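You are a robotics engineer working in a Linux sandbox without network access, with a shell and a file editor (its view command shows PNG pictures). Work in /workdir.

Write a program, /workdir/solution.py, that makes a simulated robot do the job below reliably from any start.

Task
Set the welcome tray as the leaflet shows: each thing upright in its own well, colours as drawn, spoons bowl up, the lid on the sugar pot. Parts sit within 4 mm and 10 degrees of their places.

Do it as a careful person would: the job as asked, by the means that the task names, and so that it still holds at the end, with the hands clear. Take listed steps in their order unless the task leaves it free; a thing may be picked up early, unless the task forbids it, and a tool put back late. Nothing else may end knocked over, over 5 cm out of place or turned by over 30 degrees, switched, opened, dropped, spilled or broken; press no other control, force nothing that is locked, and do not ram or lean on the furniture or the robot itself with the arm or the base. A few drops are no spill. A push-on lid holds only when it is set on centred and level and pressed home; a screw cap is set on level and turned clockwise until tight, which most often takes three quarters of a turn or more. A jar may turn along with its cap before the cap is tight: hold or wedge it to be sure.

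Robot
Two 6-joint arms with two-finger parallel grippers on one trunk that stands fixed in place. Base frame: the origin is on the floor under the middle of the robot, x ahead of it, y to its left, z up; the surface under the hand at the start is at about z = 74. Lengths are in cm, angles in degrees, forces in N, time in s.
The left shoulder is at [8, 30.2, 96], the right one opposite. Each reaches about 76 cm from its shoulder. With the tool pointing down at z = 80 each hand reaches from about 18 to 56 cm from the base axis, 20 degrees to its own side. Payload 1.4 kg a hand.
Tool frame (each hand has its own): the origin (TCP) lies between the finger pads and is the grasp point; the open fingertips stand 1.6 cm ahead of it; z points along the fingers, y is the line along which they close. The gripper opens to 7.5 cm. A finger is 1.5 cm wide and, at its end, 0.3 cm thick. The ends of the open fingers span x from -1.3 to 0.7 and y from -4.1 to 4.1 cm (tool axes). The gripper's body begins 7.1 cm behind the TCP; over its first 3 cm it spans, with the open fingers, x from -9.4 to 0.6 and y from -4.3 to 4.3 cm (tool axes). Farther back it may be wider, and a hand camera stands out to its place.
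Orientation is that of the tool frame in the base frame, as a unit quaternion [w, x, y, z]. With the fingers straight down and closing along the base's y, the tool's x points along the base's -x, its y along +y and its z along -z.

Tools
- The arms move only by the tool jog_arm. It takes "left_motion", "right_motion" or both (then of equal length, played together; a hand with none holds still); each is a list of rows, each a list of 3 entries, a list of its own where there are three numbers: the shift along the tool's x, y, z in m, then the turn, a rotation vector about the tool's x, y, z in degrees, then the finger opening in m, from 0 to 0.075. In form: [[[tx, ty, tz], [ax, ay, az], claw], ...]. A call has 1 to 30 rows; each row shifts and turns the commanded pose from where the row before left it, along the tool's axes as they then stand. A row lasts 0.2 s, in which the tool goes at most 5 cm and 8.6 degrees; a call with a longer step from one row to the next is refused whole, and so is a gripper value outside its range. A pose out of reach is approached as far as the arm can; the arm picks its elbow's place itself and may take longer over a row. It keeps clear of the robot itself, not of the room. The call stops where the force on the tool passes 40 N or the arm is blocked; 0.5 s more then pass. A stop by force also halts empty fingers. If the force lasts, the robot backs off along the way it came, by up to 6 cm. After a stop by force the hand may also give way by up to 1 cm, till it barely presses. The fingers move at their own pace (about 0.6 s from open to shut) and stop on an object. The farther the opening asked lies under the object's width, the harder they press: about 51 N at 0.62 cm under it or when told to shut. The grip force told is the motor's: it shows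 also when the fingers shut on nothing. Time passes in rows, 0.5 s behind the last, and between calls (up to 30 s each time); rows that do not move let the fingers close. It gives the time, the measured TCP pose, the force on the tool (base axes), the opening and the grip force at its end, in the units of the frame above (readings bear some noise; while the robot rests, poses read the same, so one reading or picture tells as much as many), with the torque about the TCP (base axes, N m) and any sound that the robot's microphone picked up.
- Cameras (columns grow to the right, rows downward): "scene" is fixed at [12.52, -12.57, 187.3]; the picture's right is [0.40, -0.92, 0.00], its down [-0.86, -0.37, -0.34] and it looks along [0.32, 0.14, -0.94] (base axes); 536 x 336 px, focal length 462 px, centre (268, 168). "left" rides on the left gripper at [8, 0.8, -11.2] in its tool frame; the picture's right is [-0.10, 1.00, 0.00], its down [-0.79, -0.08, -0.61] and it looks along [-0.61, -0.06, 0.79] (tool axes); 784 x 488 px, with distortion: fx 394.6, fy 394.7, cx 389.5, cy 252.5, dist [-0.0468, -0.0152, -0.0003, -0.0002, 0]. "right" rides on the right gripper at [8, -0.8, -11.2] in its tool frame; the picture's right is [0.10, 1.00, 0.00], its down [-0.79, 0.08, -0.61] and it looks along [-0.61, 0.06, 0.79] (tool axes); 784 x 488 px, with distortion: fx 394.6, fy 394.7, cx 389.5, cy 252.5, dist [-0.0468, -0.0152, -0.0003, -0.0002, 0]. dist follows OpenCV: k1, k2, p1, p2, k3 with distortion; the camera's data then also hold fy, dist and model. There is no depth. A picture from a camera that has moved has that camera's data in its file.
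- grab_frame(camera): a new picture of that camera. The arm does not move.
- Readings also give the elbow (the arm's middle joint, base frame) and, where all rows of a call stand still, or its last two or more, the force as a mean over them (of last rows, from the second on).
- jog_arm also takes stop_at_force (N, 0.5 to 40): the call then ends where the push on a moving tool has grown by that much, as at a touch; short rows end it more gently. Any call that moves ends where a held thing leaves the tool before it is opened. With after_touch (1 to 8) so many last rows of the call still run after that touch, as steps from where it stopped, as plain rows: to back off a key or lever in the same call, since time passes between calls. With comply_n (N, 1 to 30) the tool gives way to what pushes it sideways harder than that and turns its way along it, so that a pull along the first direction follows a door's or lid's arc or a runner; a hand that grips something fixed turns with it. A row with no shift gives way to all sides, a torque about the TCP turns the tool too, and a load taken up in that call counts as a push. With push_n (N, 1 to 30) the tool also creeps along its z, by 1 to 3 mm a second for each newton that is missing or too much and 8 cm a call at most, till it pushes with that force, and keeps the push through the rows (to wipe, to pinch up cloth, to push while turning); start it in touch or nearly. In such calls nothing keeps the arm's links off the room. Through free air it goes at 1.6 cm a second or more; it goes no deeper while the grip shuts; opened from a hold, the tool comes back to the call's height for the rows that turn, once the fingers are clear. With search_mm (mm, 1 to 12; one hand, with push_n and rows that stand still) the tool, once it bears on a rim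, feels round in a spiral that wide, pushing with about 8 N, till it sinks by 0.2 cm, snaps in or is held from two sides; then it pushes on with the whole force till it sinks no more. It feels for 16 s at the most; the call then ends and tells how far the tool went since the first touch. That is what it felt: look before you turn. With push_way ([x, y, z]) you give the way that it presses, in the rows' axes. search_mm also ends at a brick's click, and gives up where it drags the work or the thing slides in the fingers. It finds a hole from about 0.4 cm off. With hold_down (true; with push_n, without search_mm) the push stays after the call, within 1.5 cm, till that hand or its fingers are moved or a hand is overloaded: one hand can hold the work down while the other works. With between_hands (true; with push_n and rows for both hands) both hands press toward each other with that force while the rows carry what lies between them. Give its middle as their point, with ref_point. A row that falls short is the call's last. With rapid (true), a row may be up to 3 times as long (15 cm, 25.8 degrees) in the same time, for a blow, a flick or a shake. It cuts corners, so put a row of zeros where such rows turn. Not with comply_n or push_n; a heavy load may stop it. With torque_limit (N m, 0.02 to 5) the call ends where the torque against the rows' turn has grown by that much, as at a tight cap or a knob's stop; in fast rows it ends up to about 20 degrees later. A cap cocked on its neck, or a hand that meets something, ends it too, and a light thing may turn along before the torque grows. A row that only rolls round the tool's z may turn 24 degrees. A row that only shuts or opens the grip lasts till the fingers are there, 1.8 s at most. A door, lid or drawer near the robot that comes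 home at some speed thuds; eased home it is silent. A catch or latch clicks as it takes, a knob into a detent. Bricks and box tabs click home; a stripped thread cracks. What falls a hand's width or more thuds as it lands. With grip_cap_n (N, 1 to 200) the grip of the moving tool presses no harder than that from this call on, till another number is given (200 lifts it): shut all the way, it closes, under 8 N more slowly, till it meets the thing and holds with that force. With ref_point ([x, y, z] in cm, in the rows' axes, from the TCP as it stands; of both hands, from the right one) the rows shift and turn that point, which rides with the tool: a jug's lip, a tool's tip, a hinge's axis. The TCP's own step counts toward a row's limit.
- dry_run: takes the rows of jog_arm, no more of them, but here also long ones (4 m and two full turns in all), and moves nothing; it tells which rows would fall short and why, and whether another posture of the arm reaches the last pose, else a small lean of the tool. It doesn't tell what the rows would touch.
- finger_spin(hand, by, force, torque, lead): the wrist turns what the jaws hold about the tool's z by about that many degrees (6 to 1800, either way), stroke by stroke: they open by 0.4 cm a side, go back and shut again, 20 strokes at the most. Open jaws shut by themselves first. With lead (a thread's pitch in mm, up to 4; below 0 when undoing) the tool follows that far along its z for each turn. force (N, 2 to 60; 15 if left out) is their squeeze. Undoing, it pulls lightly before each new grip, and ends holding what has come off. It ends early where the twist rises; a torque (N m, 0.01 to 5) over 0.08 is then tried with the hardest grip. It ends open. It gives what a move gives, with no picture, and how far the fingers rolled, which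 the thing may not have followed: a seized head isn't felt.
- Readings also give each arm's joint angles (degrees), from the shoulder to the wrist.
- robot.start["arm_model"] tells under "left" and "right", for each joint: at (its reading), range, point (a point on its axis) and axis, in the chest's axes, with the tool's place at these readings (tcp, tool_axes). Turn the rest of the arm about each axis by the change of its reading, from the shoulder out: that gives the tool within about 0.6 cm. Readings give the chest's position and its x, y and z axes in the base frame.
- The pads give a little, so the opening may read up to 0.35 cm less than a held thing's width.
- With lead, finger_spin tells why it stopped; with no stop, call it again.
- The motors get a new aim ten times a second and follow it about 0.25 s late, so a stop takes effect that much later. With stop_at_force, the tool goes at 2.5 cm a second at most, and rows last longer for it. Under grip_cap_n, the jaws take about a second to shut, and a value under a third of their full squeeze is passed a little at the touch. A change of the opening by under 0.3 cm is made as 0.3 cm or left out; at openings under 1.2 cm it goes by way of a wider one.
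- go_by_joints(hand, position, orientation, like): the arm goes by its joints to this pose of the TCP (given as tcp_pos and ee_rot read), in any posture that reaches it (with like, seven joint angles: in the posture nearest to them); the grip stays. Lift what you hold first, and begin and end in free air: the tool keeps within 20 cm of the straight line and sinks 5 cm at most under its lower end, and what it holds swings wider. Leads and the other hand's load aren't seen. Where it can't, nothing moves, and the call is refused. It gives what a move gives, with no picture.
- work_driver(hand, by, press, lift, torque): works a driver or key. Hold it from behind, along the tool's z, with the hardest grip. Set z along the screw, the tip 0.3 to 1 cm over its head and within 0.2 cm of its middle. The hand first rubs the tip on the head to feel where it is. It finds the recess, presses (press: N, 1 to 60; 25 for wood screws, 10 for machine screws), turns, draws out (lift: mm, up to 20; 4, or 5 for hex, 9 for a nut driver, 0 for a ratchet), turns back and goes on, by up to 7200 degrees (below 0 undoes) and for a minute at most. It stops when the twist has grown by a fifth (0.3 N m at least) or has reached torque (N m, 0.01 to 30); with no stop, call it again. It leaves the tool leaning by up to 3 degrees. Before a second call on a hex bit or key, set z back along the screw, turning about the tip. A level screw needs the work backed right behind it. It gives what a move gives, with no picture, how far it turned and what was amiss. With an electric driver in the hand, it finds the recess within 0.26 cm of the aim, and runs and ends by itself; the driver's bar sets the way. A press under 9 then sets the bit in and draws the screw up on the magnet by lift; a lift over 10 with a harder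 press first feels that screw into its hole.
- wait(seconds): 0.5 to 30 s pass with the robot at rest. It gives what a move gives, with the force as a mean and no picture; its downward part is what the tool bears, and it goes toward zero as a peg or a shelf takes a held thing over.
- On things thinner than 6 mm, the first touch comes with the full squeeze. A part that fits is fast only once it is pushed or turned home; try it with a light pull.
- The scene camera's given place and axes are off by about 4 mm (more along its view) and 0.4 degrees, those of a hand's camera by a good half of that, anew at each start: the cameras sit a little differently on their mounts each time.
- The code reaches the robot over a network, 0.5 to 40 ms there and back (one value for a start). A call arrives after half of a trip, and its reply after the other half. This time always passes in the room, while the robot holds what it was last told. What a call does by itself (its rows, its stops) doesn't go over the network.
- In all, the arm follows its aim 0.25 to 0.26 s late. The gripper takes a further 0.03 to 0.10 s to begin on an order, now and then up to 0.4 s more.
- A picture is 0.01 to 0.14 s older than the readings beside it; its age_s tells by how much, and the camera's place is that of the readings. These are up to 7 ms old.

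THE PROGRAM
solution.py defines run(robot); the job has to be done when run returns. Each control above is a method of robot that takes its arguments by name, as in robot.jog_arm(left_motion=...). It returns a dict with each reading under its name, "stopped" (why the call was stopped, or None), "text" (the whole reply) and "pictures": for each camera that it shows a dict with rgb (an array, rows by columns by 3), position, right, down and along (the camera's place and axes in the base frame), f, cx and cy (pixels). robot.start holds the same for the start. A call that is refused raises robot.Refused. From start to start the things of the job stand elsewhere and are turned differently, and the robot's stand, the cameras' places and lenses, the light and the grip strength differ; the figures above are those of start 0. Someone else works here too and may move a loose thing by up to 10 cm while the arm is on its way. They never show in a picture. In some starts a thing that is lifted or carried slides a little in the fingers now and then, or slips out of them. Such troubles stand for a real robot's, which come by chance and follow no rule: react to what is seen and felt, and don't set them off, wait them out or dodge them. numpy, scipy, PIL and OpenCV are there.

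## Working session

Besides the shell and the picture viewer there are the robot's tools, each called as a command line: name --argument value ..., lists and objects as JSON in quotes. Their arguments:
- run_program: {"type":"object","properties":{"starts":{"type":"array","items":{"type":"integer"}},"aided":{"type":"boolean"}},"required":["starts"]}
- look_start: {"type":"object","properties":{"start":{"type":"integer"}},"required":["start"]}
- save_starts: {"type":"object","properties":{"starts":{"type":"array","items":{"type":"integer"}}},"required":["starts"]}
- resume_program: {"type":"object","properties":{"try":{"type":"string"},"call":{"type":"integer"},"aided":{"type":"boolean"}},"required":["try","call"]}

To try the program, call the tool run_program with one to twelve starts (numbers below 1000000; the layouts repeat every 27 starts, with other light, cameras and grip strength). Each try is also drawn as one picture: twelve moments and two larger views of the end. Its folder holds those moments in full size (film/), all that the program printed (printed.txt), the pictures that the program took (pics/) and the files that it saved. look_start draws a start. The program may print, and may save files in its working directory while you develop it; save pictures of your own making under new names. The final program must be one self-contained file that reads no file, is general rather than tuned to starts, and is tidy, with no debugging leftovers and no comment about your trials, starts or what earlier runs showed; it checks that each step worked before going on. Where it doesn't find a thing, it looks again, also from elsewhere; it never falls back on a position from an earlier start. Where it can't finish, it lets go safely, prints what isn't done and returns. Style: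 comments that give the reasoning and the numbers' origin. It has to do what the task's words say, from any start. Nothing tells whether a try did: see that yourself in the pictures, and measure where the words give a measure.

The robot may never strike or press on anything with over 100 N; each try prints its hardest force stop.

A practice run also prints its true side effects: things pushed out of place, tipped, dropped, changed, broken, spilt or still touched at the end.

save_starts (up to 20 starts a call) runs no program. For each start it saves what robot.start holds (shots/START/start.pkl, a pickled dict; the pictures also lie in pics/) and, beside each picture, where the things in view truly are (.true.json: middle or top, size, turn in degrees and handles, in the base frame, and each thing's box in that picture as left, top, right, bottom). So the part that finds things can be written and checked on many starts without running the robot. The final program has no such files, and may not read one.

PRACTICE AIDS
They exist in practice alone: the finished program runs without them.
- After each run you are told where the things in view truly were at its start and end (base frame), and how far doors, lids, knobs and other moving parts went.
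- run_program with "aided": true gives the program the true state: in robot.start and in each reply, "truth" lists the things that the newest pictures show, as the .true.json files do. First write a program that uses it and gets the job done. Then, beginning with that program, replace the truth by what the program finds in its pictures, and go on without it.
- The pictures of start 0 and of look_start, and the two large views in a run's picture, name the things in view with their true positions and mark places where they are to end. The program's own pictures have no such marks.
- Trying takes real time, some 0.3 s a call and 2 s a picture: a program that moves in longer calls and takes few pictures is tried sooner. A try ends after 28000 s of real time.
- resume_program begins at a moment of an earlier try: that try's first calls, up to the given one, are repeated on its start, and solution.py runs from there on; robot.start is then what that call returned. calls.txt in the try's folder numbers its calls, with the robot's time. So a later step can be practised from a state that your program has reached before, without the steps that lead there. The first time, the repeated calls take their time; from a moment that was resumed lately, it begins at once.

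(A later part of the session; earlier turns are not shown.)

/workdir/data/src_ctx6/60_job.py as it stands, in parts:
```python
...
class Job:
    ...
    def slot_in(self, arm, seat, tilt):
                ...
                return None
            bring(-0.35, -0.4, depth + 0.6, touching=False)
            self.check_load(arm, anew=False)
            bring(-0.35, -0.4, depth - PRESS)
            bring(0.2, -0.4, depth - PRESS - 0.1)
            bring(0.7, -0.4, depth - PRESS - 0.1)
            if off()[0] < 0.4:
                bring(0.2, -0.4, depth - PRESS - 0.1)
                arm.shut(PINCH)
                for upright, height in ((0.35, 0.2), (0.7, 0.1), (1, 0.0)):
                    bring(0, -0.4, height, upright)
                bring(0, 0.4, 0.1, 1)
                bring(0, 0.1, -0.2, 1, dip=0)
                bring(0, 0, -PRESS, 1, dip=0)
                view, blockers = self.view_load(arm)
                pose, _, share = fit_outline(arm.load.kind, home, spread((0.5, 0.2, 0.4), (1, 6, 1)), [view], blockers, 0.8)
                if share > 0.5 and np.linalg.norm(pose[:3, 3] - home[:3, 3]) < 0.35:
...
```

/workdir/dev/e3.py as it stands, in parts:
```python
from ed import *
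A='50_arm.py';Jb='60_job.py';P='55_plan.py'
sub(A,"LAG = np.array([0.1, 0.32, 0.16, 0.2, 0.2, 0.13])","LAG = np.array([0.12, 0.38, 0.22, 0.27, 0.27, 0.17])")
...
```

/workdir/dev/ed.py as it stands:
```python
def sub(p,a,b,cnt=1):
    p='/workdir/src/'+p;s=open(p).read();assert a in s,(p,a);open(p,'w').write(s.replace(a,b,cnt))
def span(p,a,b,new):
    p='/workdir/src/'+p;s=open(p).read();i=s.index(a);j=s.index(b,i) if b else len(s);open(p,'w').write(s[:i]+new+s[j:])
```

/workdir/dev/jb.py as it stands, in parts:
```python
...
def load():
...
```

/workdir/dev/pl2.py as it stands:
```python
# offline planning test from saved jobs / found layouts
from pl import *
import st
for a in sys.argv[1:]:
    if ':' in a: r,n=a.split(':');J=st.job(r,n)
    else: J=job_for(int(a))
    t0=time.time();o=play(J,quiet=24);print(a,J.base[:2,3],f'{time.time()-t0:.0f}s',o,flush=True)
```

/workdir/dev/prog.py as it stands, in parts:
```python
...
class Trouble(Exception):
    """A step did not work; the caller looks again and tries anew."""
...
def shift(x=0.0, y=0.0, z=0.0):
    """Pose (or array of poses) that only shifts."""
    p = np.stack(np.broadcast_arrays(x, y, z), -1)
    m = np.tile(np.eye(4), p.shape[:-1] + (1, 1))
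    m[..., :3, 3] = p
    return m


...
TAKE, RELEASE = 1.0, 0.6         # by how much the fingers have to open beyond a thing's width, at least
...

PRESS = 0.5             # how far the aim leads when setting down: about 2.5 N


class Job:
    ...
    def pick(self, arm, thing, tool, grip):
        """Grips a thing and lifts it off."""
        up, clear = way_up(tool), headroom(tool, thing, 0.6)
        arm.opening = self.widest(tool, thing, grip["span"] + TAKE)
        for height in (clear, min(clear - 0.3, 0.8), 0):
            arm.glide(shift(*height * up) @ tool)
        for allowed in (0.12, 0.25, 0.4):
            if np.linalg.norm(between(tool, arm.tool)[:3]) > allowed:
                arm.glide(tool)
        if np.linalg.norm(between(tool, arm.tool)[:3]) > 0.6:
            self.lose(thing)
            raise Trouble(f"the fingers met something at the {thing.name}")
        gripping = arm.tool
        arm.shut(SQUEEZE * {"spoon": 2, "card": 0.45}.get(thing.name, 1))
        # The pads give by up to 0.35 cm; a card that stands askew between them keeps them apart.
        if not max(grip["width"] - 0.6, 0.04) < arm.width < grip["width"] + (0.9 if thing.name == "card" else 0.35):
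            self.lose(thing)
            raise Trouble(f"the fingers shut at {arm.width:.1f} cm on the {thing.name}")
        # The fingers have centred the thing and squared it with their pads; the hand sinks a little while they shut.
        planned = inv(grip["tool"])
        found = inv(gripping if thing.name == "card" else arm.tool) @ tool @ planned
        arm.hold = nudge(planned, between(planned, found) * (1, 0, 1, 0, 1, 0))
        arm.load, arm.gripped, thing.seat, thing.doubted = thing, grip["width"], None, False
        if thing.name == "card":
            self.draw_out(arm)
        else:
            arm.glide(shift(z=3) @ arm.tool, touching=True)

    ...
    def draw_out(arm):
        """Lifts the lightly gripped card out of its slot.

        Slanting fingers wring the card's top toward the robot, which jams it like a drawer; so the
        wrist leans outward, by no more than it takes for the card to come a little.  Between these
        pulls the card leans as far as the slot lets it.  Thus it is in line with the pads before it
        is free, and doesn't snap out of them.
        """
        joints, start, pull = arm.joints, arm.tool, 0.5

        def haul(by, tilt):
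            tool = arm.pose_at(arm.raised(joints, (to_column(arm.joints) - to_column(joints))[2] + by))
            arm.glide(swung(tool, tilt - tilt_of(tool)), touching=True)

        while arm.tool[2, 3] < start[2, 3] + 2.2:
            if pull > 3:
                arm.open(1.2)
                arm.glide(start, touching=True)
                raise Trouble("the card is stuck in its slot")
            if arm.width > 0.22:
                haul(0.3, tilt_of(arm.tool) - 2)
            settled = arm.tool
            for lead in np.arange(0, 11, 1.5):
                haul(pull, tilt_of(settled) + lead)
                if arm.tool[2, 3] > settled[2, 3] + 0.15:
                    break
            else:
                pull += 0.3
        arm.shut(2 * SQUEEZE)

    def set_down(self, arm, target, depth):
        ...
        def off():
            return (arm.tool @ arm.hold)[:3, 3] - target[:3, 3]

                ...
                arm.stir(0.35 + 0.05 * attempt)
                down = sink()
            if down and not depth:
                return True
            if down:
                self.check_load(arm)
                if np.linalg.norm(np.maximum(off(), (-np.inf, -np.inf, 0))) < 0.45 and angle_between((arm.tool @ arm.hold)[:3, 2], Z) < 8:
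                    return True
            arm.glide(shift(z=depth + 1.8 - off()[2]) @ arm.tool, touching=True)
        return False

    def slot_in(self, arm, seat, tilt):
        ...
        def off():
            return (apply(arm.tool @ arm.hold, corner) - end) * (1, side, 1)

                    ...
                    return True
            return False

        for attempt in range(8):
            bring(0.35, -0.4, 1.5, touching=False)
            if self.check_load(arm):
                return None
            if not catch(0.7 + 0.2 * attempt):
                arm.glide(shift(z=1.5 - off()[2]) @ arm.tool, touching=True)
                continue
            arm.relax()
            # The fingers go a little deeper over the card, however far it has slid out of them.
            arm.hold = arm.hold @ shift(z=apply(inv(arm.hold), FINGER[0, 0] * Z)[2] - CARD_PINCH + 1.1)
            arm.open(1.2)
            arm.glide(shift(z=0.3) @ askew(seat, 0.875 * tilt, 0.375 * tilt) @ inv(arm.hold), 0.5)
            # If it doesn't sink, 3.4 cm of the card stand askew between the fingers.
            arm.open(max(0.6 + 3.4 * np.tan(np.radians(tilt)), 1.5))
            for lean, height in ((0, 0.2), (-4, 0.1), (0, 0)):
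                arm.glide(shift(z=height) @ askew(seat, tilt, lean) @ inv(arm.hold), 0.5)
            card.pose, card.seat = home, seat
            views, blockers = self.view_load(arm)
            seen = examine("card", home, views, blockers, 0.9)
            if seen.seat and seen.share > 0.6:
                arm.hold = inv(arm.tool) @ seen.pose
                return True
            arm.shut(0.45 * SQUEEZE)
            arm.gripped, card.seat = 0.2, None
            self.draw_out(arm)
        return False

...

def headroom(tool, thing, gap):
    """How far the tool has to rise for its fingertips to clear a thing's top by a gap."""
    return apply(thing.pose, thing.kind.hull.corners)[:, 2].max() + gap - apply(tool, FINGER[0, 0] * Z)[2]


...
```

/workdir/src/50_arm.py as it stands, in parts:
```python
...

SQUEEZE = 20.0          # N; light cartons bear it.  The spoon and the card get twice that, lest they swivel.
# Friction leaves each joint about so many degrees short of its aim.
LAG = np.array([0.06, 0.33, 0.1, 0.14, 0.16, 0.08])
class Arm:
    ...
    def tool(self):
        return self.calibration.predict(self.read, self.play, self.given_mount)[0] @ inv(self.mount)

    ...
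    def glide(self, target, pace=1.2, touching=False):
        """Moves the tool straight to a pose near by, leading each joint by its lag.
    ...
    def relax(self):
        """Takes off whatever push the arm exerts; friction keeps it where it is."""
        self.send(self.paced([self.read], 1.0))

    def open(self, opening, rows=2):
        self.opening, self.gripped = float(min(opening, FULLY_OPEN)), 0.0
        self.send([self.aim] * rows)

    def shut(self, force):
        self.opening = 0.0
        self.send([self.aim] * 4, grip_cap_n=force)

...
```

```bash
cd /workdir/dev; cat > /tmp/e1.py <<'E'
from ed import *
sub('60_job.py','''        arm.shut(SQUEEZE * {"spoon": 2, "card": 0.45}.get(thing.name, 1))
''','''        arm.shut(PINCH if thing.name == "card" else squeeze(thing))
''')
span('60_job.py','''        if thing.name == "card":
            self.draw_out(arm)
        else:''','''        joints, start, pull =''','''        if thing.kind.stands:
            self.lift(arm, 3)
        else:
            self.draw_out(arm)

    def lift(self, arm, by):
        """Lifts the held thing straight up, and makes sure that it has come free."""
        target = shift(z=by) @ arm.tool
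        arm.glide(target, touching=True)
        if arm.tool[2, 3] < target[2, 3] - 1:
            arm.relax()
            self.draw_out(arm)

    @staticmethod
    def draw_out(arm):
        """Lifts a thing out of a narrow slot.

        Slanting fingers wring its top toward the robot, which jams it like a drawer; so the wrist
        leans outward, by no more than it takes for the thing to come a little.  Between these
        pulls the lightly pinched card leans as far as the slot lets it.  Thus it is in line with
        the pads before it is free, and doesn't snap out of them.
        """
''')
sub('60_job.py','''                arm.open(1.2)
                arm.glide(start, touching=True)
                raise Trouble("the card is stuck in its slot")
            if arm.width > 0.22:''','''                arm.open(arm.gripped + TAKE)
                arm.glide(start, touching=True)
                raise Trouble(f"the {arm.load.name} is stuck")
            if arm.width > arm.gripped + 0.02:''')
sub('60_job.py','''                pull += 0.3
        arm.shut(2 * SQUEEZE)''','''                pull += 0.3
        arm.shut(squeeze(arm.load))''')
sub('60_job.py','''            arm.glide(shift(z=depth + 1.8 - off()[2]) @ arm.tool, touching=True)''','''            self.lift(arm, depth + 1.8 - off()[2])''')
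sub('60_job.py','''                arm.glide(shift(z=1.5 - off()[2]) @ arm.tool, touching=True)''','''                self.lift(arm, 1.5 - off()[2])''')
sub('60_job.py','''arm.shut(0.45 * SQUEEZE)''','''arm.shut(PINCH)''')
sub('60_job.py','''PRESS = 0.5             # how far the aim leads when setting down: about 2.5 N
''','''PRESS = 0.5             # how far the aim leads when setting down: about 2.5 N
PINCH = 9.0             # N; a grip so light that the card can turn into line with it
''')
sub('60_job.py','''def headroom(''','''def squeeze(thing):
    """The grip's force: light cartons bear 20 N; the spoon and the card get twice that, lest they swivel."""
    return 20.0 if thing.kind.stands else 40.0


def headroom(''')
sub('50_arm.py','''SQUEEZE = 20.0          # N; light cartons bear it.  The spoon and the card get twice that, lest they swivel.
''','')
E
PYTHONPATH=.:$PYTHONPATH python /tmp/e1.py; grep -n SQUEEZE ../src/*.py *.py | grep -v prog.py | head; python build.py; export OMP_NUM_THREADS=1; python pl2.py 038_start7:759 & python pl2.py 13 19; wait
```

```text
e3.py:62:sub(A,"""# Friction leaves""","""SQUEEZE = 20.0          # N; light cartons bear it.  The spoon and the card get twice that, lest they swivel.
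e3.py:65:span(Jb,"SQUEEZE = 20.0","\n\nclass Job","")
e3.py:68:            arm.shut(SQUEEZE)""","""        arm.glide(shift(z=3) @ arm.tool, touching=True)
e3.py:70:            arm.shut(2 * SQUEEZE)""")
e3.py:117:            arm.shut(2 * SQUEEZE)
038_start7:759 [-44.34   7.71] 13s teal capsule 2: L-6>-6[35] L-38>46[21] 
13 [-43.59   7.56] 25s shortbread 2: L-35>55[29] R24>24[11] 
19 [-43.39  18.09] 28s green tea: L-35>55[26] | shortbread 2: none| cup 2: R-31>-30[52] R-35>55[29] R24>24[11] 
```

```bash
cd /workdir/dev; python sm.py 15 | tail -8 | cut -c1-900; grep -n "cup 2" ../runs/038_start15/log.txt | head -3
```

```text
699 spoon 1: R25w2.1 >24 True spoon 1 c0.01 s0.93 d0.09 err[-0.02 0.03 -0.07] tilt 1/1
734 spoon 2: R25w2.1 >24 True spoon 2 c0.10 s0.93 d0.05 err[ 0.09 -3.89 0.03] tilt 1/0
771 gold capsule 1: L-0w3.4 >0 True gold capsule 1 c0.59 s0.95 d0.09 err[-0.1  0.02 0. ] tilt 1/0
810 teal capsule 1: L0w3.4 >1 * True teal capsule 1 c0.55 s0.93 d0.09 err[-0.08 0.08 -0.03] tilt 0/0
847 gold capsule 2: L-0w3.4 >-0 True gold capsule 2 c0.71 s0.92 d0.08 err[0.01 0.03 0.03] tilt 1/0
885 teal capsule 2: L0w3.4 >-0 True teal capsule 2 c0.57 s0.92 d0.03 err[-0.07 0.03 -0.03] tilt 0/0
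922 cup 1: R12w5.7 >12 True cup 1 c0.48 s0.64 d0.10 err[-0.04 -0.  0.08] tilt 0/0
961 cup 2: R12w5.7 ! the cup needs another grip; r R12w5.7 ! the cup needs another grip; L10w5.7 ! the fingers met something at the cup; ! the left arm fell short; S r R12w5.7 ! the cup had to be looked at from elsewhere; R12w5.7 ! the cup needs another grip; r r r r R0w5.7 ! the cup needs another grip; R12w5.7 ! the fingers met something at the cup; S R-0w5.7 >-0spot False ! the cup does not go down there; >-5spot S R24w5.7 >24 ! The tray is set.; True cup 2 c0.46 s0.64 d0.20 err[-0.15 0.02 0.07] tilt 1/0
825: 961 ===== cup 2 cpu 164
829: 966 PRINT cup 2: the cup needs another grip
834: 973 PRINT cup 2: the cup needs another grip
```

```bash
cd /workdir/dev; sed -n 825,960p ../runs/038_start15/log.txt | grep -v "   glide" | cut -c1-170 | head -110; grep " found cup" ../runs/038_start15/log.txt
```

```text
 961 ===== cup 2 cpu 164
 963 PICK cup right [-23.11  -5.01  78.09] lean 12 w5.7 site [0.  0.  4.4] [49.  5. 53. 26. -9. 56.]
 966   pic 211 right 124/0.70 d0.04,0.10
 966   confirm cup True  c0.54 s0.32 d0.19  err[-0.79 -0.08  0.7 ] tilt 0/22
 966 PRINT cup 2: the cup needs another grip
 968   REFUSED right [50.12  4.4  53.91 21.88 -5.01 28.18] [-23.51  -4.97  80.14]
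 970 PICK cup right [-23.21  -4.85  78.1 ] lean 12 w5.7 site [0.  0.  4.4] [50.  5. 54. 24. -7. 43.]
 973   pic 212 right 109/0.64 d0.01,0.05
 973   confirm cup True  c0.55 s0.41 d0.51  err[-0.26 -0.03  0.34] tilt 10/22
 973 PRINT cup 2: the cup needs another grip
 978 PICK cup left [-22.77  -4.77  77.85] lean 10 w5.7 site [0.  0.  4.4] [-71.  46. -10.  53.  10. -82.]
 981   pic 213 left 101/0.64 d0.02,0.03
 981   confirm cup True  c0.65 s0.44 d0.09  err[-0.14  0.01  0.37] tilt 11/22
 984   pic 214 left 74/0.89 d0.02,0.03
 984   confirm cup True  c0.53 s0.39 d0.22  err[-0.04  0.01  0.19] tilt 11/22
 990 PRINT cup 2: the fingers met something at the cup
 991 PRINT the left arm fell short
 991 SEARCH ['cup']
 996   pic 215 right 177/0.64 d0.03,0.09
 999   pic 216 right 183/0.63 d0.02,0.01
1002   pic 217 right 133/0.54 d0.03,0.04
1005   pic 218 right 20/0.24 d0.02,0.04 45/0.55 d0.09,0.18 47/0.57 d0.23,0.14
1005 SEARCHED, missing []
1006   REFUSED right [50.32  4.12 54.23 22.04 -5.37 30.36] [-23.69  -5.    80.14]
1008 PICK cup right [-23.39  -4.9   78.09] lean 12 w5.7 site [0.  0.  4.4] [50.  4. 54. 24. -8. 45.]
1011   pic 219 right 98/0.62 d0.03,0.06
1011   confirm cup True  c0.56 s0.33 d0.24  err[-0.74 -0.04  0.7 ] tilt 0/22
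1014   pic 220 right 57/0.95 d0.01,0.01
1014   confirm cup None  c0.51 s0.27 d0.01  err[-0.74 -0.04  0.7 ] tilt 0/22
1017   pic 221 right 144/0.67 d0.03,0.05
1020   pic 222 right 104/0.65 d0.07,0.10
1023   pic 223 right 64/0.41 d0.04,0.09 87/0.56 d0.09,0.14
1023   confirm cup True  c0.36 s0.52 d0.10  err[-0.8  -0.12  0.7 ] tilt 0/22
1023 PRINT cup 2: the cup had to be looked at from elsewhere
1025 PICK cup right [-23.18  -4.91  78.1 ] lean 12 w5.7 site [0.  0.  4.4] [50.  4. 54. 22. -5. 30.]
1028   pic 224 right 130/0.68 d0.02,0.04
1028   confirm cup True  c0.44 s0.33 d0.12  err[-0.48 -0.17  0.7 ] tilt 0/22
1028 PRINT cup 2: the cup needs another grip
1030   REFUSED right [  34.16   10.06   51.36   35.52   35.56 -100.98] [-22.94  -5.23  79.97]
1031   REFUSED right [50.41  4.21 54.15 21.28 -3.87 22.02] [-23.58  -5.    80.15]
1032   REFUSED right [  27.52   16.45   48.4    41.2    43.87 -111.85] [-22.91  -5.27  79.87]
1033   REFUSED right [ 26.59   8.51  58.12  25.53  45.96 -92.15] [-23.03  -5.36  79.87]
1035 PICK cup right [-23.29  -4.85  78.1 ] lean 0 w5.7 site [0.  0.  4.4] [47. 14. 43. 33.  1. 19.]
1038   pic 225 right 83/0.63 d0.02,0.04
1038   confirm cup True  c0.33 s0.47 d0.08  err[-1.01 -0.01  0.7 ] tilt 0/22
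1038 PRINT cup 2: the cup needs another grip
1041 PICK cup right [-23.36  -4.82  78.1 ] lean 12 w5.7 site [0.  0.  4.4] [50.  4. 54. 22. -6. 33.]
1044   pic 226 right 114/0.65 d0.02,0.03
1044   confirm cup None  c0.49 s0.30 d0.20  err[-1.01 -0.01  0.7 ] tilt 0/22
1047   pic 227 right 57/0.74 d0.02,0.03
1047   confirm cup None  c0.43 s0.26 d0.24  err[-1.01 -0.01  0.7 ] tilt 0/22
1053 PRINT cup 2: the fingers met something at the cup
1054 SEARCH ['cup']
1057   pic 228 right 160/0.68 d0.04,0.05
1060   pic 229 right 187/0.58 d0.02,0.07
1063   pic 230 right 139/0.61 d0.02,0.06
1066   pic 231 right 138/0.75 d0.03,0.02
1066 SEARCHED, missing []
1068 PICK cup right [-23.39  -4.88  78.1 ] lean -0 w5.7 site [0.  0.  4.4] [44. 12. 45. 33.  1. 40.]
1071   pic 232 right 43/0.46 d0.01,0.01 44/0.47 d0.02,0.02 65/0.81 d1.07,0.02
1071   confirm cup True  c0.47 s0.48 d0.14  err[-0.86 -0.06  0.7 ] tilt 0/22
1074   pic 233 right 17/0.28 d0.02,0.03 19/0.32 d0.03,0.04 52/0.88 d1.12,0.03
1074   confirm cup True  c0.37 s0.46 d0.00  err[-0.88 -0.05  0.7 ] tilt 0/22
1078   shut (20.0,) 5.67 18.3
1083   witness dist 37 angle 48 slant 65 cpu 1.2
1083  PUT [  2.4 -23.4  75.2] 0 lean -0 [-7. 39.  5. 47.  0. 82.]
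1084   pic 234 right 34/0.62 d0.03,0.03
1085   pic 235 left 145/0.77 d0.03,0.04
1085   load  s0.34 w5.67 dh [-0.08  0.01  0.06  0.04 -0.56  0.59] foot [  2.21 -23.4   77.23] err[-0.04  0.8   0.63] tilt 1/21
1090   pic 236 right 9/0.18 d0.02,0.02 35/0.69 d0.11,0.13 38/0.76 d0.14,0.18
1091   pic 237 left 147/0.78 d0.01,0.02
1091   load  s0.36 w5.64 dh [-0.05  0.02  0.01 -0.22 -0.36  0.44] foot [  2.26 -23.34  76.46] err[-0.09  0.91  0.57] tilt 0/20
1096   pic 238 right 5/0.10 d0.02,0.02 39/0.75 d0.12,0.15 41/0.80 d0.15,0.17
1097   pic 239 left 139/0.73 d0.01,0.02
1097   load  s0.36 w5.64 dh [-0.05 -0.01  0.02  0.14 -0.82  0.12] foot [  2.44 -23.44  76.43] err[-0.02  0.83  0.53] tilt 0/20
1102   pic 240 right 6/0.12 d0.02,0.02 38/0.76 d0.13,0.15 42/0.84 d0.16,0.16
1103   pic 241 left 147/0.77 d0.01,0.01
1103   load  s0.36 w5.64 dh [-0.04 -0.   -0.   -0.01 -0.85  0.24] foot [  2.57 -23.48  76.53] err[-0.1   0.81  0.52] tilt 1/20
1108   pic 242 right 7/0.15 d0.02,0.02 37/0.77 d0.09,0.13 40/0.83 d0.11,0.13
1109   pic 243 left 149/0.78 d0.00,0.01
1109   load  s0.39 w5.64 dh [-0.08 -0.    0.02  0.23 -1.75  0.15] foot [  2.4  -23.54  76.4 ] err[-0.05  0.69  0.5 ] tilt 1/19
1113  DOWN False [-0.07  0.15  1.32]
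1113 PRINT the cup does not go down there
1119   witness dist 35 angle 40 slant 62 cpu 1.4
1119  PUT [ -3.6 -23.4  75.2] 0 lean -5 [-10.  30.  22.  40.   5.  78.]
1120   pic 244 right 47/0.61 d0.01,0.02
1121   pic 245 left 90/0.69 d0.05,0.09
1121   load  s0.43 w5.64 dh [-0.08 -0.    0.04  0.16 -1.62 -0.02] foot [ -3.78 -23.48  76.55] err[-0.1   0.53  0.45] tilt 1/17
1124  DOWN True [-0.11  0.07  0.89]
1129   pic 246 right 41/0.52 d0.05,0.07
1130   pic 247 left 102/0.71 d0.01,0.02
1130   confirm cup False  c0.02 s0.30 d0.94  err[-0.07  1.31  0.89] tilt 0/0
1132 SEARCH ['cup']
1135   pic 248 right 73/0.56 d0.02,0.04
1138   pic 249 right 108/0.76 d0.02,0.04
1141   pic 250 right 127/0.71 d0.04,0.11
  84  found cup  [-15.26 -39.61  78.14] c0.55 s0.73 err[-0.04  0.08  0.04] tilt 0/0
  84  found cup  [-23.11  -5.01  78.09] c0.29 s0.37 err[-0.9   1.55  0.59] tilt 0/22
```

```bash
cd /workdir/src; cat 40_things.py
```

```text
# ------------------------------------------------------------------------ finding and measuring

FIXED = [(solid, np.eye(4), -0.1) for solid in FURNITURE]


def lowered(kind, poses):
    """The poses moved up or down until the thing just touches the ground."""
    points = apply(poses, kind.bumpers)
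    return shift(z=(ground_height(points) - points[..., 2]).max(-1)) @ poses


def support(kind, poses, views, count):
    """The evidence for each pose, summed over its silhouettes, and their area; both in square cm."""
    points = apply(poses, kind.points[:count]).astype(np.float32)
    areas = kind.areas[:count] * (SKIN / count)
    exposed = points[..., 2] > ground_height(points, TOPS) - 0.1
    total = area = 0
    for view in views:
        sight = view.eye - apply(poses[0], kind.middle)
        own = unit(sight) @ poses[:, :3, :3]
        weight = np.maximum(own @ areas.T, 0) * kind.bare[(own @ SIGHTS.T).argmax(1), :count] * exposed
        weight *= min(30 / np.linalg.norm(sight), 1)
        codes = lookup(view.codes, view.project(points))
        total = total + (EVIDENCE[kind.colours[:count], codes] * weight).sum(1)
        area = area + ((codes != BLANK) * weight).sum(1)
    return total, area


def best_views(views, centre, size, most):
    """The views that show most of a ball, from near by and from different sides."""
    ball = centre + size * grid(*[(-0.6, 0, 0.6)] * 3)
    sights = np.array([view.eye - centre for view in views])
    merit = np.array([np.mean(lookup(view.codes, view.project(ball)) != BLANK) for view in views])
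    merit = merit * (merit > 0.3) / np.maximum(np.linalg.norm(sights, axis=1), 20) ** 2
    chosen = []
    while len(chosen) < most and merit.max() > 0:
        k = merit.argmax()
        chosen.append(views[k])
        merit *= np.clip(angle_between(sights, sights[k]) / 30 + 0.2, 0, 1)
        merit[k] = 0
    return chosen


def search_pose(kind, spot, views, rng):
    """The pose near a spot that the colours support best: a random search for each way of lying."""
    def placed(xy, spin):
        return lowered(kind, shift(xy[:, 0], xy[:, 1]) @ spin @ shift(*-kind.middle))

    results = []
    for rest in kind.rests[not kind.stands:]:
        turns = kind.symmetry > 0 or abs(rest[2, 2]) < 0.9
        count = 500 if turns else 80
        xy = spot[:2] + rng.normal(0, 0.4 * kind.size, (count, 2))
        spin = turn(Z, rng.uniform(0, 360, count)) @ rest
        order = np.argsort(-support(kind, placed(xy, spin), views, 80)[0])[:12]
        xy, spin = xy[order], spin[order]
        for scale in (1, 0.6, 0.35, 0.2):
            parent = np.arange(120) % len(xy)
            moves = scale * (np.arange(120) >= len(xy))
            xy = xy[parent] + rng.normal(0, 0.6, (120, 2)) * moves[:, None]
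            flips = 180 * (rng.random(120) < 0.25 * (moves > 0))
            spin = turn(Z, turns * (rng.normal(0, 25, 120) * moves + flips)) @ spin[parent]
            poses = placed(xy, spin)
            scores = support(kind, poses, views, int(110 / scale))[0]
            order = np.argsort(-scores)[:int(2 + 6 * scale)]
            xy, spin = xy[order], spin[order]
        results.append(poses[order[0]])
        # Astride an edge of the mat, the tray or a well a thing leans, by up to some 25 degrees.
        around = np.c_[xy[0] + 0.8 * kind.size * grid((-1, 1), (-1, 1)), np.zeros(4)]
        if inside(xy[0], TRAY) or np.ptp(ground_height(around)) > 0:
            for scale in (1, 0.7, 0.45, 0.3, 0.2):
                parent = np.arange(200) % len(xy)
                moves = scale * (np.arange(200) >= len(xy))[:, None]
                xy = xy[parent] + rng.normal(0, 0.5, (200, 2)) * moves
                wobble = np.tile(np.eye(4), (200, 1, 1))
                wobble[:, :3, :3] = Rotation.from_rotvec(rng.normal(0, 14, (200, 3)) * moves, degrees=True).as_matrix()
                spin = wobble @ spin[parent]
                poses = placed(xy, spin)
                order = np.argsort(-support(kind, poses, views, int(110 / scale))[0])[:5]
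                xy, spin = xy[order], spin[order]
            results.append(poses[order[0]])
    return np.array(results)


def outline(kind, pose, view, blockers):
    """Visible points on the silhouettes of a thing's solids: place, direction along, outward, colour."""
    parts = []
    for solid in kind.outlined:
        corners = apply(pose, solid.corners)
        local = (corners - view.eye) @ view.pose[:3, :3]
        flat = (local[:, :2] / np.maximum(local[:, 2:], 0.1)).astype(np.float32)
        ring = corners[cv2.convexHull(flat * 400, returnPoints=False)[:, 0]]
        sides = np.roll(ring, -1, 0) - ring
        lengths = np.linalg.norm(np.cross(sides, unit(ring - view.eye)), axis=1) + 1e-9
        ends = np.cumsum(lengths)
        pitch = local[:, 2].mean() / 110          # some 3.5 pixels
        marks = np.arange(pitch / 2, ends[-1], pitch)
        k = np.searchsorted(ends, marks)
        points = ring[k] + sides[k] * (1 - (ends[k] - marks) / lengths[k])[:, None]
        outward = unit(np.cross(sides[k], points - view.eye))
        outward *= np.sign(((points - corners.mean(0)) * outward).sum(1))[:, None]
        seen = view.sees(points, [(s, pose, 0.02) for s in kind.solids if s is not solid] + blockers)
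        parts.append([a[seen] for a in (points, unit(sides[k]), outward, np.full(len(k), COLOURS.index(solid.colour)))])
    return [np.concatenate(column) for column in zip(*parts)]


def outline_edges(kind, pose, view, blockers, span):
    """Seeks a thing's outline in a view: the misses in pixels, their derivative and their weights."""
    points, along, outward, colours = outline(kind, pose, view, blockers)
    if len(points) < 8:
        return np.zeros(0), np.zeros((0, 6)), np.zeros(0)

    def strength(change, spots, across):
        """An edge counts for more where the thing's colour lies inside it and not outside."""
        inner, outer = (view.evidence(colours[:, None], spots + k * across[:, None]) for k in (-2, 2.5))
        return np.linalg.norm(change, axis=-1) * np.clip(0.5 + 0.3 * inner - 0.25 * outer, 0.15, 1)

    found, across, weight = view.edges(points, along, outward, span, strength)
    return *view.linearise(points, apply(pose, kind.middle), found, across), weight


def fit_outline(kind, guess, doubt, views, blockers, reach=0.5):
    """Fits a pose to the edges within `reach` cm of its outline in the views.

    `doubt` is the covariance of the guess, about the thing's middle.  Gives the pose, its
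    covariance and the share of the visible outline that lies on an edge.
    """
    centred = start = guess @ shift(*kind.middle)
    firm = inv(doubt)
    blockers = [b for b in blockers if b[2] < 0 or np.linalg.norm(b[1][:2, 3] - guess[:2, 3]) < 22]
    scale = [view.lens.focal[0] / np.linalg.norm(view.eye - start[:3, 3]) for view in views]
    for width in narrowing(np.clip(reach * max(scale), 3, 22)) + [2.5]:
        information, pull, hits = firm.copy(), firm @ between(centred, start), []
        for view, pixels_per_cm in zip(views, scale):
            span = max(width * pixels_per_cm / max(scale), 2.5)
            miss, slope, weight = outline_edges(kind, centred @ shift(*-kind.middle), view, blockers, span)
            w = robust(miss, weight, span)
            # Blur and rounded edges may shift a whole outline in or out, by half a pixel or so.
            swell = slope.T @ w / (w.sum() + 1 / 0.5 ** 2)
            information += slope.T * w @ slope - np.outer(swell, slope.T @ w)
            pull -= slope.T * w @ miss - swell * (w @ miss)
            hits.append((abs(miss) < 1.3) * np.minimum(weight * 5, 1))
        centred = nudge(centred, np.linalg.solve(information, pull))
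    # A near view has many more points than a far one, but should not outvote it.
    votes = [min(len(h), 50) for h in hits]
    share = sum(vote * h.mean() for vote, h in zip(votes, hits) if vote) / max(sum(votes), 30)
    return centred @ shift(*-kind.middle), inv(information), share


def levelled(kind, pose):
    """The pose set flat on the ground in the nearest way of lying, and by what angle it was turned."""
    options = []
    for rest in kind.rests:
        up = rest[2, :3]                  # the thing's own direction that points up when it lies so
        here = pose[2, :3]
        for k in range(kind.symmetry or 1):
            spin = 360 * k / kind.symmetry if kind.symmetry else np.degrees(np.arctan2(here[1], here[0]) - np.arctan2(up[1], up[0]))
            options.append(pose[:3, :3] @ turn(Z, spin)[:3, :3] @ up)
    up = max(options, key=lambda u: u[2])
    angle = angle_between(up, Z)
    centred = nudge(pose @ shift(*kind.middle), np.r_[0, 0, 0, unit(np.cross(up, Z)) * angle])
    return lowered(kind, centred @ shift(*-kind.middle)), angle


RESTING = spread((1, 1, 0.03), (0.2, 0.2, 15))


def astride(kind, pose):
    """Whether the thing stands so near a step in the ground that it may lean."""
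    points = apply(pose, kind.bumpers)
    return np.ptp([ground_height(points + d) for d in grid((-0.4, 0.4), (-0.4, 0.4), [0])]) > 0


def measure(kind, guess, views, blockers, reach=0.5):
    """The pose of a thing at rest, and the share of its outline that fits."""
    pose, _, share = fit_outline(kind, guess, spread(0.6, 10), views, blockers, reach)
    flat, angle = levelled(kind, pose)
    leans = astride(kind, pose)
    if angle < (8 if leans else 25):
        flat, _, flat_share = fit_outline(kind, flat, RESTING, views, blockers, 0.3)
        if angle < 3 or flat_share > share - (0.04 if leans else 0.4):
            return flat, flat_share
    return pose, share


def best_heading(kind, pose, views, known):
    """A cup's pose turned to where its handle shows beside it; the glossy wall itself tells little.

    Before or behind the cup the handle gives no evidence, so a `known` heading has a start of 1 square cm.
    """
    angles = np.arange(-180, 180, 4)
    poses = pose @ turn(Z, angles)
    scores = support(HANDLE, poses, [view.without([(kind.solids[0], pose, 0.15)]) for view in views], 400)[0]
    return poses[(sum(np.roll(scores, k) for k in (-1, 0, 0, 1)) / 4 + known * np.exp(-(angles / 20) ** 2)).argmax()]


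def end_for_end(kind, pose):
    return pose @ shift(*kind.middle) @ turn(Y, 180) @ shift(*-kind.middle)


def lid_contrast(pose, views):
    """At how many more places round a lying jar its lid is brighter than its foot than the other way round."""
    ring = turn(Z, np.arange(0, 360, 10))[:, :3, 0] * 2
    ends = apply(pose, np.array([ring + 3.95 * Z, ring + 0.45 * Z]))
    votes = 0
    for view in views:
        pixels = view.project(ends)
        seen = (angle_between(ring @ pose[:3, :3].T, view.eye - ends[0]) < 60) & (lookup(view.codes, pixels) != BLANK).all(0)
        lid, foot = lookup(view.rgb.max(-1), pixels).astype(float)
        votes += np.sign(lid - foot)[seen].sum()
    return votes


def border_contrast(poses, view):
    """For each pose of the card, how plainly its printed border is darker than the paper on both sides."""
    square = grid([0], *[np.linspace(-1, 1, 10)] * 2)
    square = square[abs(square).max(1) == 1]
    face = 0.1 * X * np.sign((view.eye - poses[0, :3, 3]) @ poses[0, :3, 0]) + 5.25 * Z
    pixels = [view.project(apply(poses, face + square * (0, 4.1 + off, 4.85 + off))) for off in (-0.22, 0, 0.22)]
    inner, line, outer = (lookup(view.rgb.mean(-1), p) for p in pixels)
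    return (np.clip((np.minimum(inner, outer) - line) / (line + 10), 0, 0.15) * lookup(view.free, pixels[1])).sum(1)


def seats_near(name, point, reach):
    return [seat for seat, (pose, _) in SEATS.items() if sort_of(seat) == name and np.linalg.norm(pose[:2, 3] - point[:2]) < reach]


def examine(name, guess, views, blockers, reach=0.5, known=False):
    """The thing as the views show it near a guess, with how well its outline and its colours fit."""
    kind = KINDS[name]
    thing = Thing(name, guess)
    if name == "cup":
        thing.pose = best_heading(kind, measure(kind, guess, views, blockers, reach)[0], views, known)
    thing.pose, thing.share = measure(kind, thing.pose, views, blockers, reach)
    if "jam" in name and thing.pose[2, 2] < 0.7 and lid_contrast(thing.pose, views) < 0:
        thing.pose, thing.share = measure(kind, end_for_end(kind, thing.pose), views, blockers, reach)
    for seat in seats_near(name, guess[:3, 3], 1.8) if guess[2, 2] > 0.9 else ():
        heading = np.degrees(np.arctan2(*(inv(SEATS[seat][0]) @ thing.pose)[1::-1, 0]))
        if kind.symmetry and name != "cup":
            heading = 180 * round(heading / 180) * kind.stands
        # The play of a well is 1 mm; a flat thing leans in its slot, by 3.3 degrees or so.
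        carry = lever(kind.middle)
        doubt = carry @ spread(0.12, (1.2, 1.2, 3) if kind.stands else 3) @ carry.T
        starts = SEATS[seat][0] @ turn(Y, np.array([0] if kind.stands else [0, 3.3, -3.3])) @ turn(Z, heading)
        pose, _, share = max((fit_outline(kind, start, doubt, views, blockers, 0.4) for start in starts), key=lambda fit: fit[2])
        # A thing that is caught on the rim is higher by half the well's depth, or both leans and is higher.
        off = thing.centre - apply(pose, kind.middle)
        alike = np.linalg.norm(off[:2]) < 0.5 and off[2] < (0.35 if angle_between(thing.pose[:3, 2], Z) < 8 else 0.1)
        if share > thing.share - 0.12 or alike or not (kind.stands or thing.share > 0.75):
            thing.pose, thing.share, thing.seat = pose, share, seat
    (thing.evidence,), (thing.shown,) = support(kind, thing.pose[None], views, SKIN)
    return thing


def reconsider(thing, views, blockers):
    """A round thing that doesn't plainly stand, in whichever way of lying fits clearly better.

    Colours hardly tell a squat thing's ends from its sides, so all attitudes are tried on its outline.
    """
    kind = thing.kind
    if kind.symmetry or thing.seat or (thing.pose[2, 2] > 0.7 and thing.share > 0.55):
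        return thing

    def merit(other):
        # Things stand more often than they lie, and seldom on their heads.
        return other.share + other.colour / 2 + np.interp(other.pose[2, 2], (-1, 0, 1), (-0.25, 0, 0.05)) + 0.05 * (other is thing)

    attitudes = [np.eye(4), *turn(Z, np.arange(0, 360, 30)) @ kind.rests[1], *kind.rests[2:]]
    guesses = lowered(kind, shift(*thing.centre) @ attitudes @ shift(*-kind.middle))
    fits = [fit_outline(kind, guess, RESTING, views, blockers, 0.6) for guess in guesses]
    fits = fits[:1] + sorted(fits[1:], key=lambda fit: -fit[2])[:4]
    others = [examine(thing.name, pose, views, blockers) for pose, _, share in fits if share > 0.45]
    return max([thing, *others], key=merit)


def identify(name, spot, views, blockers, rng):
    """The likeliest pose of a named thing near a spot, as a Thing with its merit; None if it isn't there."""
    kind = KINDS[name]
    poses = search_pose(kind, spot, views, rng)
    total, area = support(kind, poses, views, SKIN)
    guesses = list(poses[(total > 0.8 * total.max()) & (total > 0.15 * (area + 5))])
    best = None
    for guess in guesses + [SEATS[seat][0] for seat in seats_near(name, spot, 4)]:
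        thing = examine(name, guess, views, blockers)
        # Things stand far more often than they lie, and lie far more often than they stand on their heads.
        thing.merit = thing.evidence / len(views) * (0.5 + thing.share) * np.interp(thing.pose[2, 2], (-1, 0, 0.8), (0.75, 0.92, 1))
        if inside(thing.centre, TABLE) and thing.colour > 0.1 and thing.share > 0.25 and (not best or thing.merit > best.merit):
            best = thing
    return best


class Thing:
    def __init__(self, name, pose, seat=None):
        self.name, self.kind, self.pose = name, KINDS[name], pose
        self.seat = seat                  # the well or slot in which it stands
        self.doubted = False              # whether it has had to be looked at from elsewhere
        self.share = 0.0                  # of its outline that lies on edges
        self.evidence = self.shown = 0.0  # for its colours, and the area that they were seen on

    @property
    def colour(self):
        return self.evidence / (self.shown + 4)

    @property
    def centre(self):
        return apply(self.pose, self.kind.middle)

    def blockers(self, grow=0.1):
        return [(solid, self.pose, grow) for solid in self.kind.solids]

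    def prisms(self):
        """For each solid the circle or the rectangle round its plan, whichever is smaller."""
        for solid in self.kind.solids:
            corners = apply(self.pose, solid.corners)
            plan, top = corners[:, :2].astype(np.float32), corners[:, 2].max()
            middle, radius = cv2.minEnclosingCircle(plan)
            centre, (a, b), heading = cv2.minAreaRect(plan)
            yield (*middle, 0, 0, 0, radius, top) if np.pi * radius ** 2 < a * b else (*centre, heading, a / 2, b / 2, 0, top)


def find_things(missing, views, known, rng):
    """Looks in the views for the named things, apart from the known ones; gives those it finds."""
    missing, found = list(missing), []
    xs, ys = (np.arange(low, high, 0.6) for low, high in TABLE)
    voxels = grid(xs, ys, (0.7, 1.9, 3.1, 4.3))
    voxels[:, 2] += ground_height(voxels, TOPS)
    pixels = [view.project(voxels).astype(np.float32) for view in views]
    for _ in range(3):
        others = [b for thing in known + found for b in thing.blockers(0.15)]
        rest = [view.without(others) for view in views]
        codes = np.array([lookup(view.codes, p) for view, p in zip(rest, pixels)])
        sightings = (codes != BLANK).sum(0)
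        spots = []
        for name in dict.fromkeys(missing):
            colours = np.unique(KINDS[name].colours[:8])
            # A point inside a thing shows one of its colours in every picture.
            heat = (EVIDENCE[colours].max(0)[codes].sum(0) / (sightings + 1)).reshape(len(xs), len(ys), -1)
            heat = cv2.GaussianBlur(np.maximum(heat, 0).sum(-1).astype(np.float32), None, 1.3)
            peaks = np.argwhere((heat == cv2.dilate(heat, np.ones((7, 7)))) & (heat > 0.12))
            peaks = sorted(peaks, key=lambda p: -heat[tuple(p)])[:missing.count(name) + 3]
            spots += [(name, np.array([xs[i], ys[j], MAT_Z + 2])) for i, j in peaks]
        offers = []
        for name, spot in spots:
            shown = best_views(rest, spot, 3, 6)
            offers.append(identify(name, spot, shown, others + FIXED, rng) if len(shown) >= 2 else None)
        # Of the offers for one place the one that explains most wins; of the places, the clearest.
        winners = []
        for thing in sorted(filter(None, offers), key=lambda t: -t.merit):
            if not any(overlap(thing, other) for other in known + found + winners):
                winners.append(thing)
        before = len(found)
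        for thing in sorted(winners, key=lambda t: -t.colour * t.share):
            if thing.name in missing:
                found.append(thing)
                missing.remove(thing.name)
        if not missing or len(found) == before:
            break
    for k, thing in enumerate(found):
        others = [b for other in known + found if other is not thing for b in other.blockers()]
        shown = best_views([view.without(others) for view in views], thing.centre, thing.kind.size, 6)
        if shown:
            found[k] = reconsider(examine(thing.name, thing.pose, shown, others + FIXED), shown, others + FIXED)
    return found


def overlap(a, b):
    """Whether two things reach into each other by more than the pictures' errors explain."""
    if np.linalg.norm(a.centre - b.centre) > a.kind.size + b.kind.size:
        return False
    for first, second in ((a, b), (b, a)):
        points = apply(inv(second.pose) @ first.pose, np.vstack([first.kind.bumpers, first.kind.middle]))
        if (second.kind.hull.depth(points) > 0.5).any():
            return True
    return False
```

```bash
cd /workdir/dev; cat ov.py | head -60; cat lr.py | head -40; cat cache.py; cat tr.py; ls ../data | head -70 | tr '\n' ' '
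```

```text
# ov.py RUN pic[:name[:radius]] ...   overlays of believed outlines
from prog import *
import vz,sys,glob
from cache import frames,pic
def draw(f,name=None,R=None,n=480,marks=True):
    v=View(pic(f),f["pose"]);T=[Thing(a,p) for a,p,_ in f['things']];T+=[Thing(a,p) for a,p,_ in f['first'] if a not in [t.name for t in T]]
    if name:
        th=min([t for t in T if t.name.startswith(name)],key=lambda t:np.linalg.norm(t.centre-v.eye))
        u=v.project(th.centre);R=(R or th.kind.size*1.3)*v.lens.focal[0]/((th.centre-v.eye)@v.pose[:3,2]);k=n/2/R;size=(n,n)
    else: u=np.array([392,244]);k=1;size=(784,488)
    o=np.array(size)/2
    im=cv2.warpAffine(v.rgb,np.array([[k,0,o[0]-k*u[0]],[0,k,o[1]-k*u[1]]]),size,flags=cv2.INTER_CUBIC)
    bl=[b for t in T for b in t.blockers(0)]
    if marks:
      for t in T:
        for p in (v.project(outline(t.kind,t.pose,v,FIXED+[b for o2 in T if o2 is not t for b in o2.blockers(0)])[0])-u)*k+o: cv2.circle(im,tuple(int(round(x)) for x in p),int(k>1.5),(255,0,255),-1)
      P=LANDMARKS[LANDMARKS[:,9]==0,:3];P=P[v.sees(P,bl)]
      for p in (v.project(P)-u)*k+o: cv2.circle(im,tuple(int(round(x)) for x in p),int(k>1.5),(0,255,255),-1)
    return im[::-1,::-1]
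if __name__=='__main__':
    F=frames(sys.argv[1]);ims=[];lab=[]
    for a in sys.argv[2:]:
        p=a.lstrip('-').split(':');ims.append(draw(F[int(p[0])],p[1] if len(p)>1 else None,float(p[2]) if len(p)>2 else None,marks=a[0]!='-'));lab.append(a)
    vz.mont(ims,min(len(ims),3 if ims[0].shape[1]<500 else 2),labels=lab)
# replay of check_load: lr.py RUN... ; prints those with a big error
import sys,time,pickle,numpy as np
import prog as P
from cache import frames,view,rundir
np.set_printoptions(precision=2,suppress=True,linewidth=200)
NAME={'blue tea carton':'blue tea','green tea carton':'green tea','yellow tea carton':'yellow tea','shortbread packet':'shortbread','small milk bottle':'milk','mini red jam jar':'red jam','mini orange jam jar':'orange jam','mini purple jam jar':'purple jam','gold coffee capsule':'gold capsule','teal coffee capsule':'teal capsule','blue rimmed cup':'cup','coffee spoon':'spoon','green sugar pot':'pot','sugar pot lid':'lid','welcome card':'card'}
class A:
    fingers=P.Arm.fingers
def cases(run):
    F=frames(run);ks=sorted(F);i=0
    while i<len(ks):
        f=F[ks[i]];ar=f['extra']['arms'];w=[n for n in ar if ar[n]['load'] is not None]
        n=sum(not ar[a]['parked'] for a in ar)
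        if not w: i+=1;continue
        yield w[0],[F[k] for k in ks[i:i+n]],ks[i]
        i+=n
def setup(w,fs):
    e=fs[-1]['extra'];J=P.Job.__new__(P.Job);J.base=e['base'];J.things=[P.Thing(*t) for t in fs[-1]['first']];J.arms=[]
    for n in('right','left'):
        a=A();a.__dict__.update(e['arms'][n]);a.name=n
        if a.load is not None: a.load=J.things[a.load]
        J.arms.append(a)
    J.arms[0].other,J.arms[1].other=J.arms[::-1]
    V=[view(f,P) for f in fs];J.look_on=lambda:V
    return J,next(a for a in J.arms if a.name==w)
def error(th,fs):
    o=fs[-1]['extra']['o'];c=[t for f in fs for t in f['truth'] or [] if NAME.get(t['name'])==th.name]
    if not c or o is None: return None
    p=th.centre+(1.05*th.pose[:3,0] if th.name=='cup' else 0)
    e=min((p-(t['centre']-o) for t in c),key=np.linalg.norm)
    return e if np.linalg.norm(e)<3 else None
if __name__=='__main__':
    E=[];T=0
    for run in sys.argv[1:]:
        for w,fs,k in cases(run):
            J,a=setup(w,fs);b=a.hold;t=time.process_time();slid=J.check_load(a);T+=time.process_time()-t
            e=error(a.load,fs)
            if e is None: continue
            E.append(e)
            if np.linalg.norm(e)>0.27: print(run,k,a.load.name,len(fs),f's{a.load.share:.2f}',e,'slid' if slid else '')
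# cache.py RUN: per-picture cache of a run (png-encoded) for quick access
import sys,pickle,os,glob,cv2
def rundir(r):
    return r if 'start' in r else sorted(glob.glob(f'/workdir/runs/*_start{r}'))[-1].split('/')[-1]
def frames(run):
    run=rundir(run);p=f'/workdir/data/r{run}.pkl'
    if os.path.exists(p): return pickle.load(open(p,'rb'))
    f=open(f'/workdir/runs/{run}/log.pkl','rb');out={};last=None
    while True:
        try: name,kw,r=pickle.load(f)
        except Exception: break
        if name=='grab_frame': pic=list(r['pictures'].values())[0];tr=r.get('truth');cam=kw['camera']
        if name in('jog_arm','start'): last=r
        if name=='note' and kw['kind']=='state':
            if kw['pose'] is not None: out[kw['pic']]=dict(pose=kw['pose'],truth=tr,cam=cam,pic=pic,first=kw['things'],extra=kw.get('extra'),width=last[cam+'_width'])
            if kw['pic'] in out: out[kw['pic']]['things']=kw['things']
    return out
def pic(f): return {**f['pic'],'rgb':cv2.imdecode(f['pic']['rgb'],1)}
def view(f,P):
    import numpy as np
    v=P.View(pic(f),f['pose']);e=f['extra']
    v.free,v.with_fingers=(np.unpackbits(e[k])[:488*784].reshape(488,784)>0 for k in('free','wf'))
    v.classify(e['arms'][f['cam']]['mat']);return v
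from crops import *
NAME={'blue tea carton':'blue tea','green tea carton':'green tea','yellow tea carton':'yellow tea','shortbread packet':'shortbread','small milk bottle':'milk','mini red jam jar':'red jam','mini orange jam jar':'orange jam','mini purple jam jar':'purple jam','gold coffee capsule':'gold capsule','teal coffee capsule':'teal capsule','blue rimmed cup':'cup','coffee spoon':'spoon','green sugar pot':'pot','sugar pot lid':'lid','welcome card':'card'}
def upright_pose(t):
    k=NAME[t['name']];K=KINDS[k]
    return shift(*t['p'])@turn(Z,t['yaw']+(0 if k=='cup' else 90))@shift(0,0,-K.height/2)
0.pkl 1.pkl 12.pkl 13.pkl 15.pkl 16.pkl 17.pkl 19.pkl 3.pkl 4.pkl 6.pkl 7.pkl 9.pkl base0.pkl base1.pkl base10.pkl base11.pkl base12.pkl base13.pkl base14.pkl base15.pkl base16.pkl base17.pkl base18.pkl base19.pkl base2.pkl base20.pkl base21.pkl base22.pkl base23.pkl base24.pkl base25.pkl base26.pkl base3.pkl base4.pkl base5.pkl base6.pkl base7.pkl base8.pkl base9.pkl col.npz col2.npy f0.pkl f1.pkl f12.pkl f13.pkl f15.pkl f16.pkl f17.pkl f19.pkl f3.pkl f4.pkl f6.pkl f7.pkl f9.pkl p0.pkl p1.pkl p12.pkl p13.pkl p15.pkl p16.pkl p17.pkl p19.pkl p3.pkl p4.pkl p6.pkl p7.pkl p9.pkl r016_start0.pkl r016_start2.pkl 
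```

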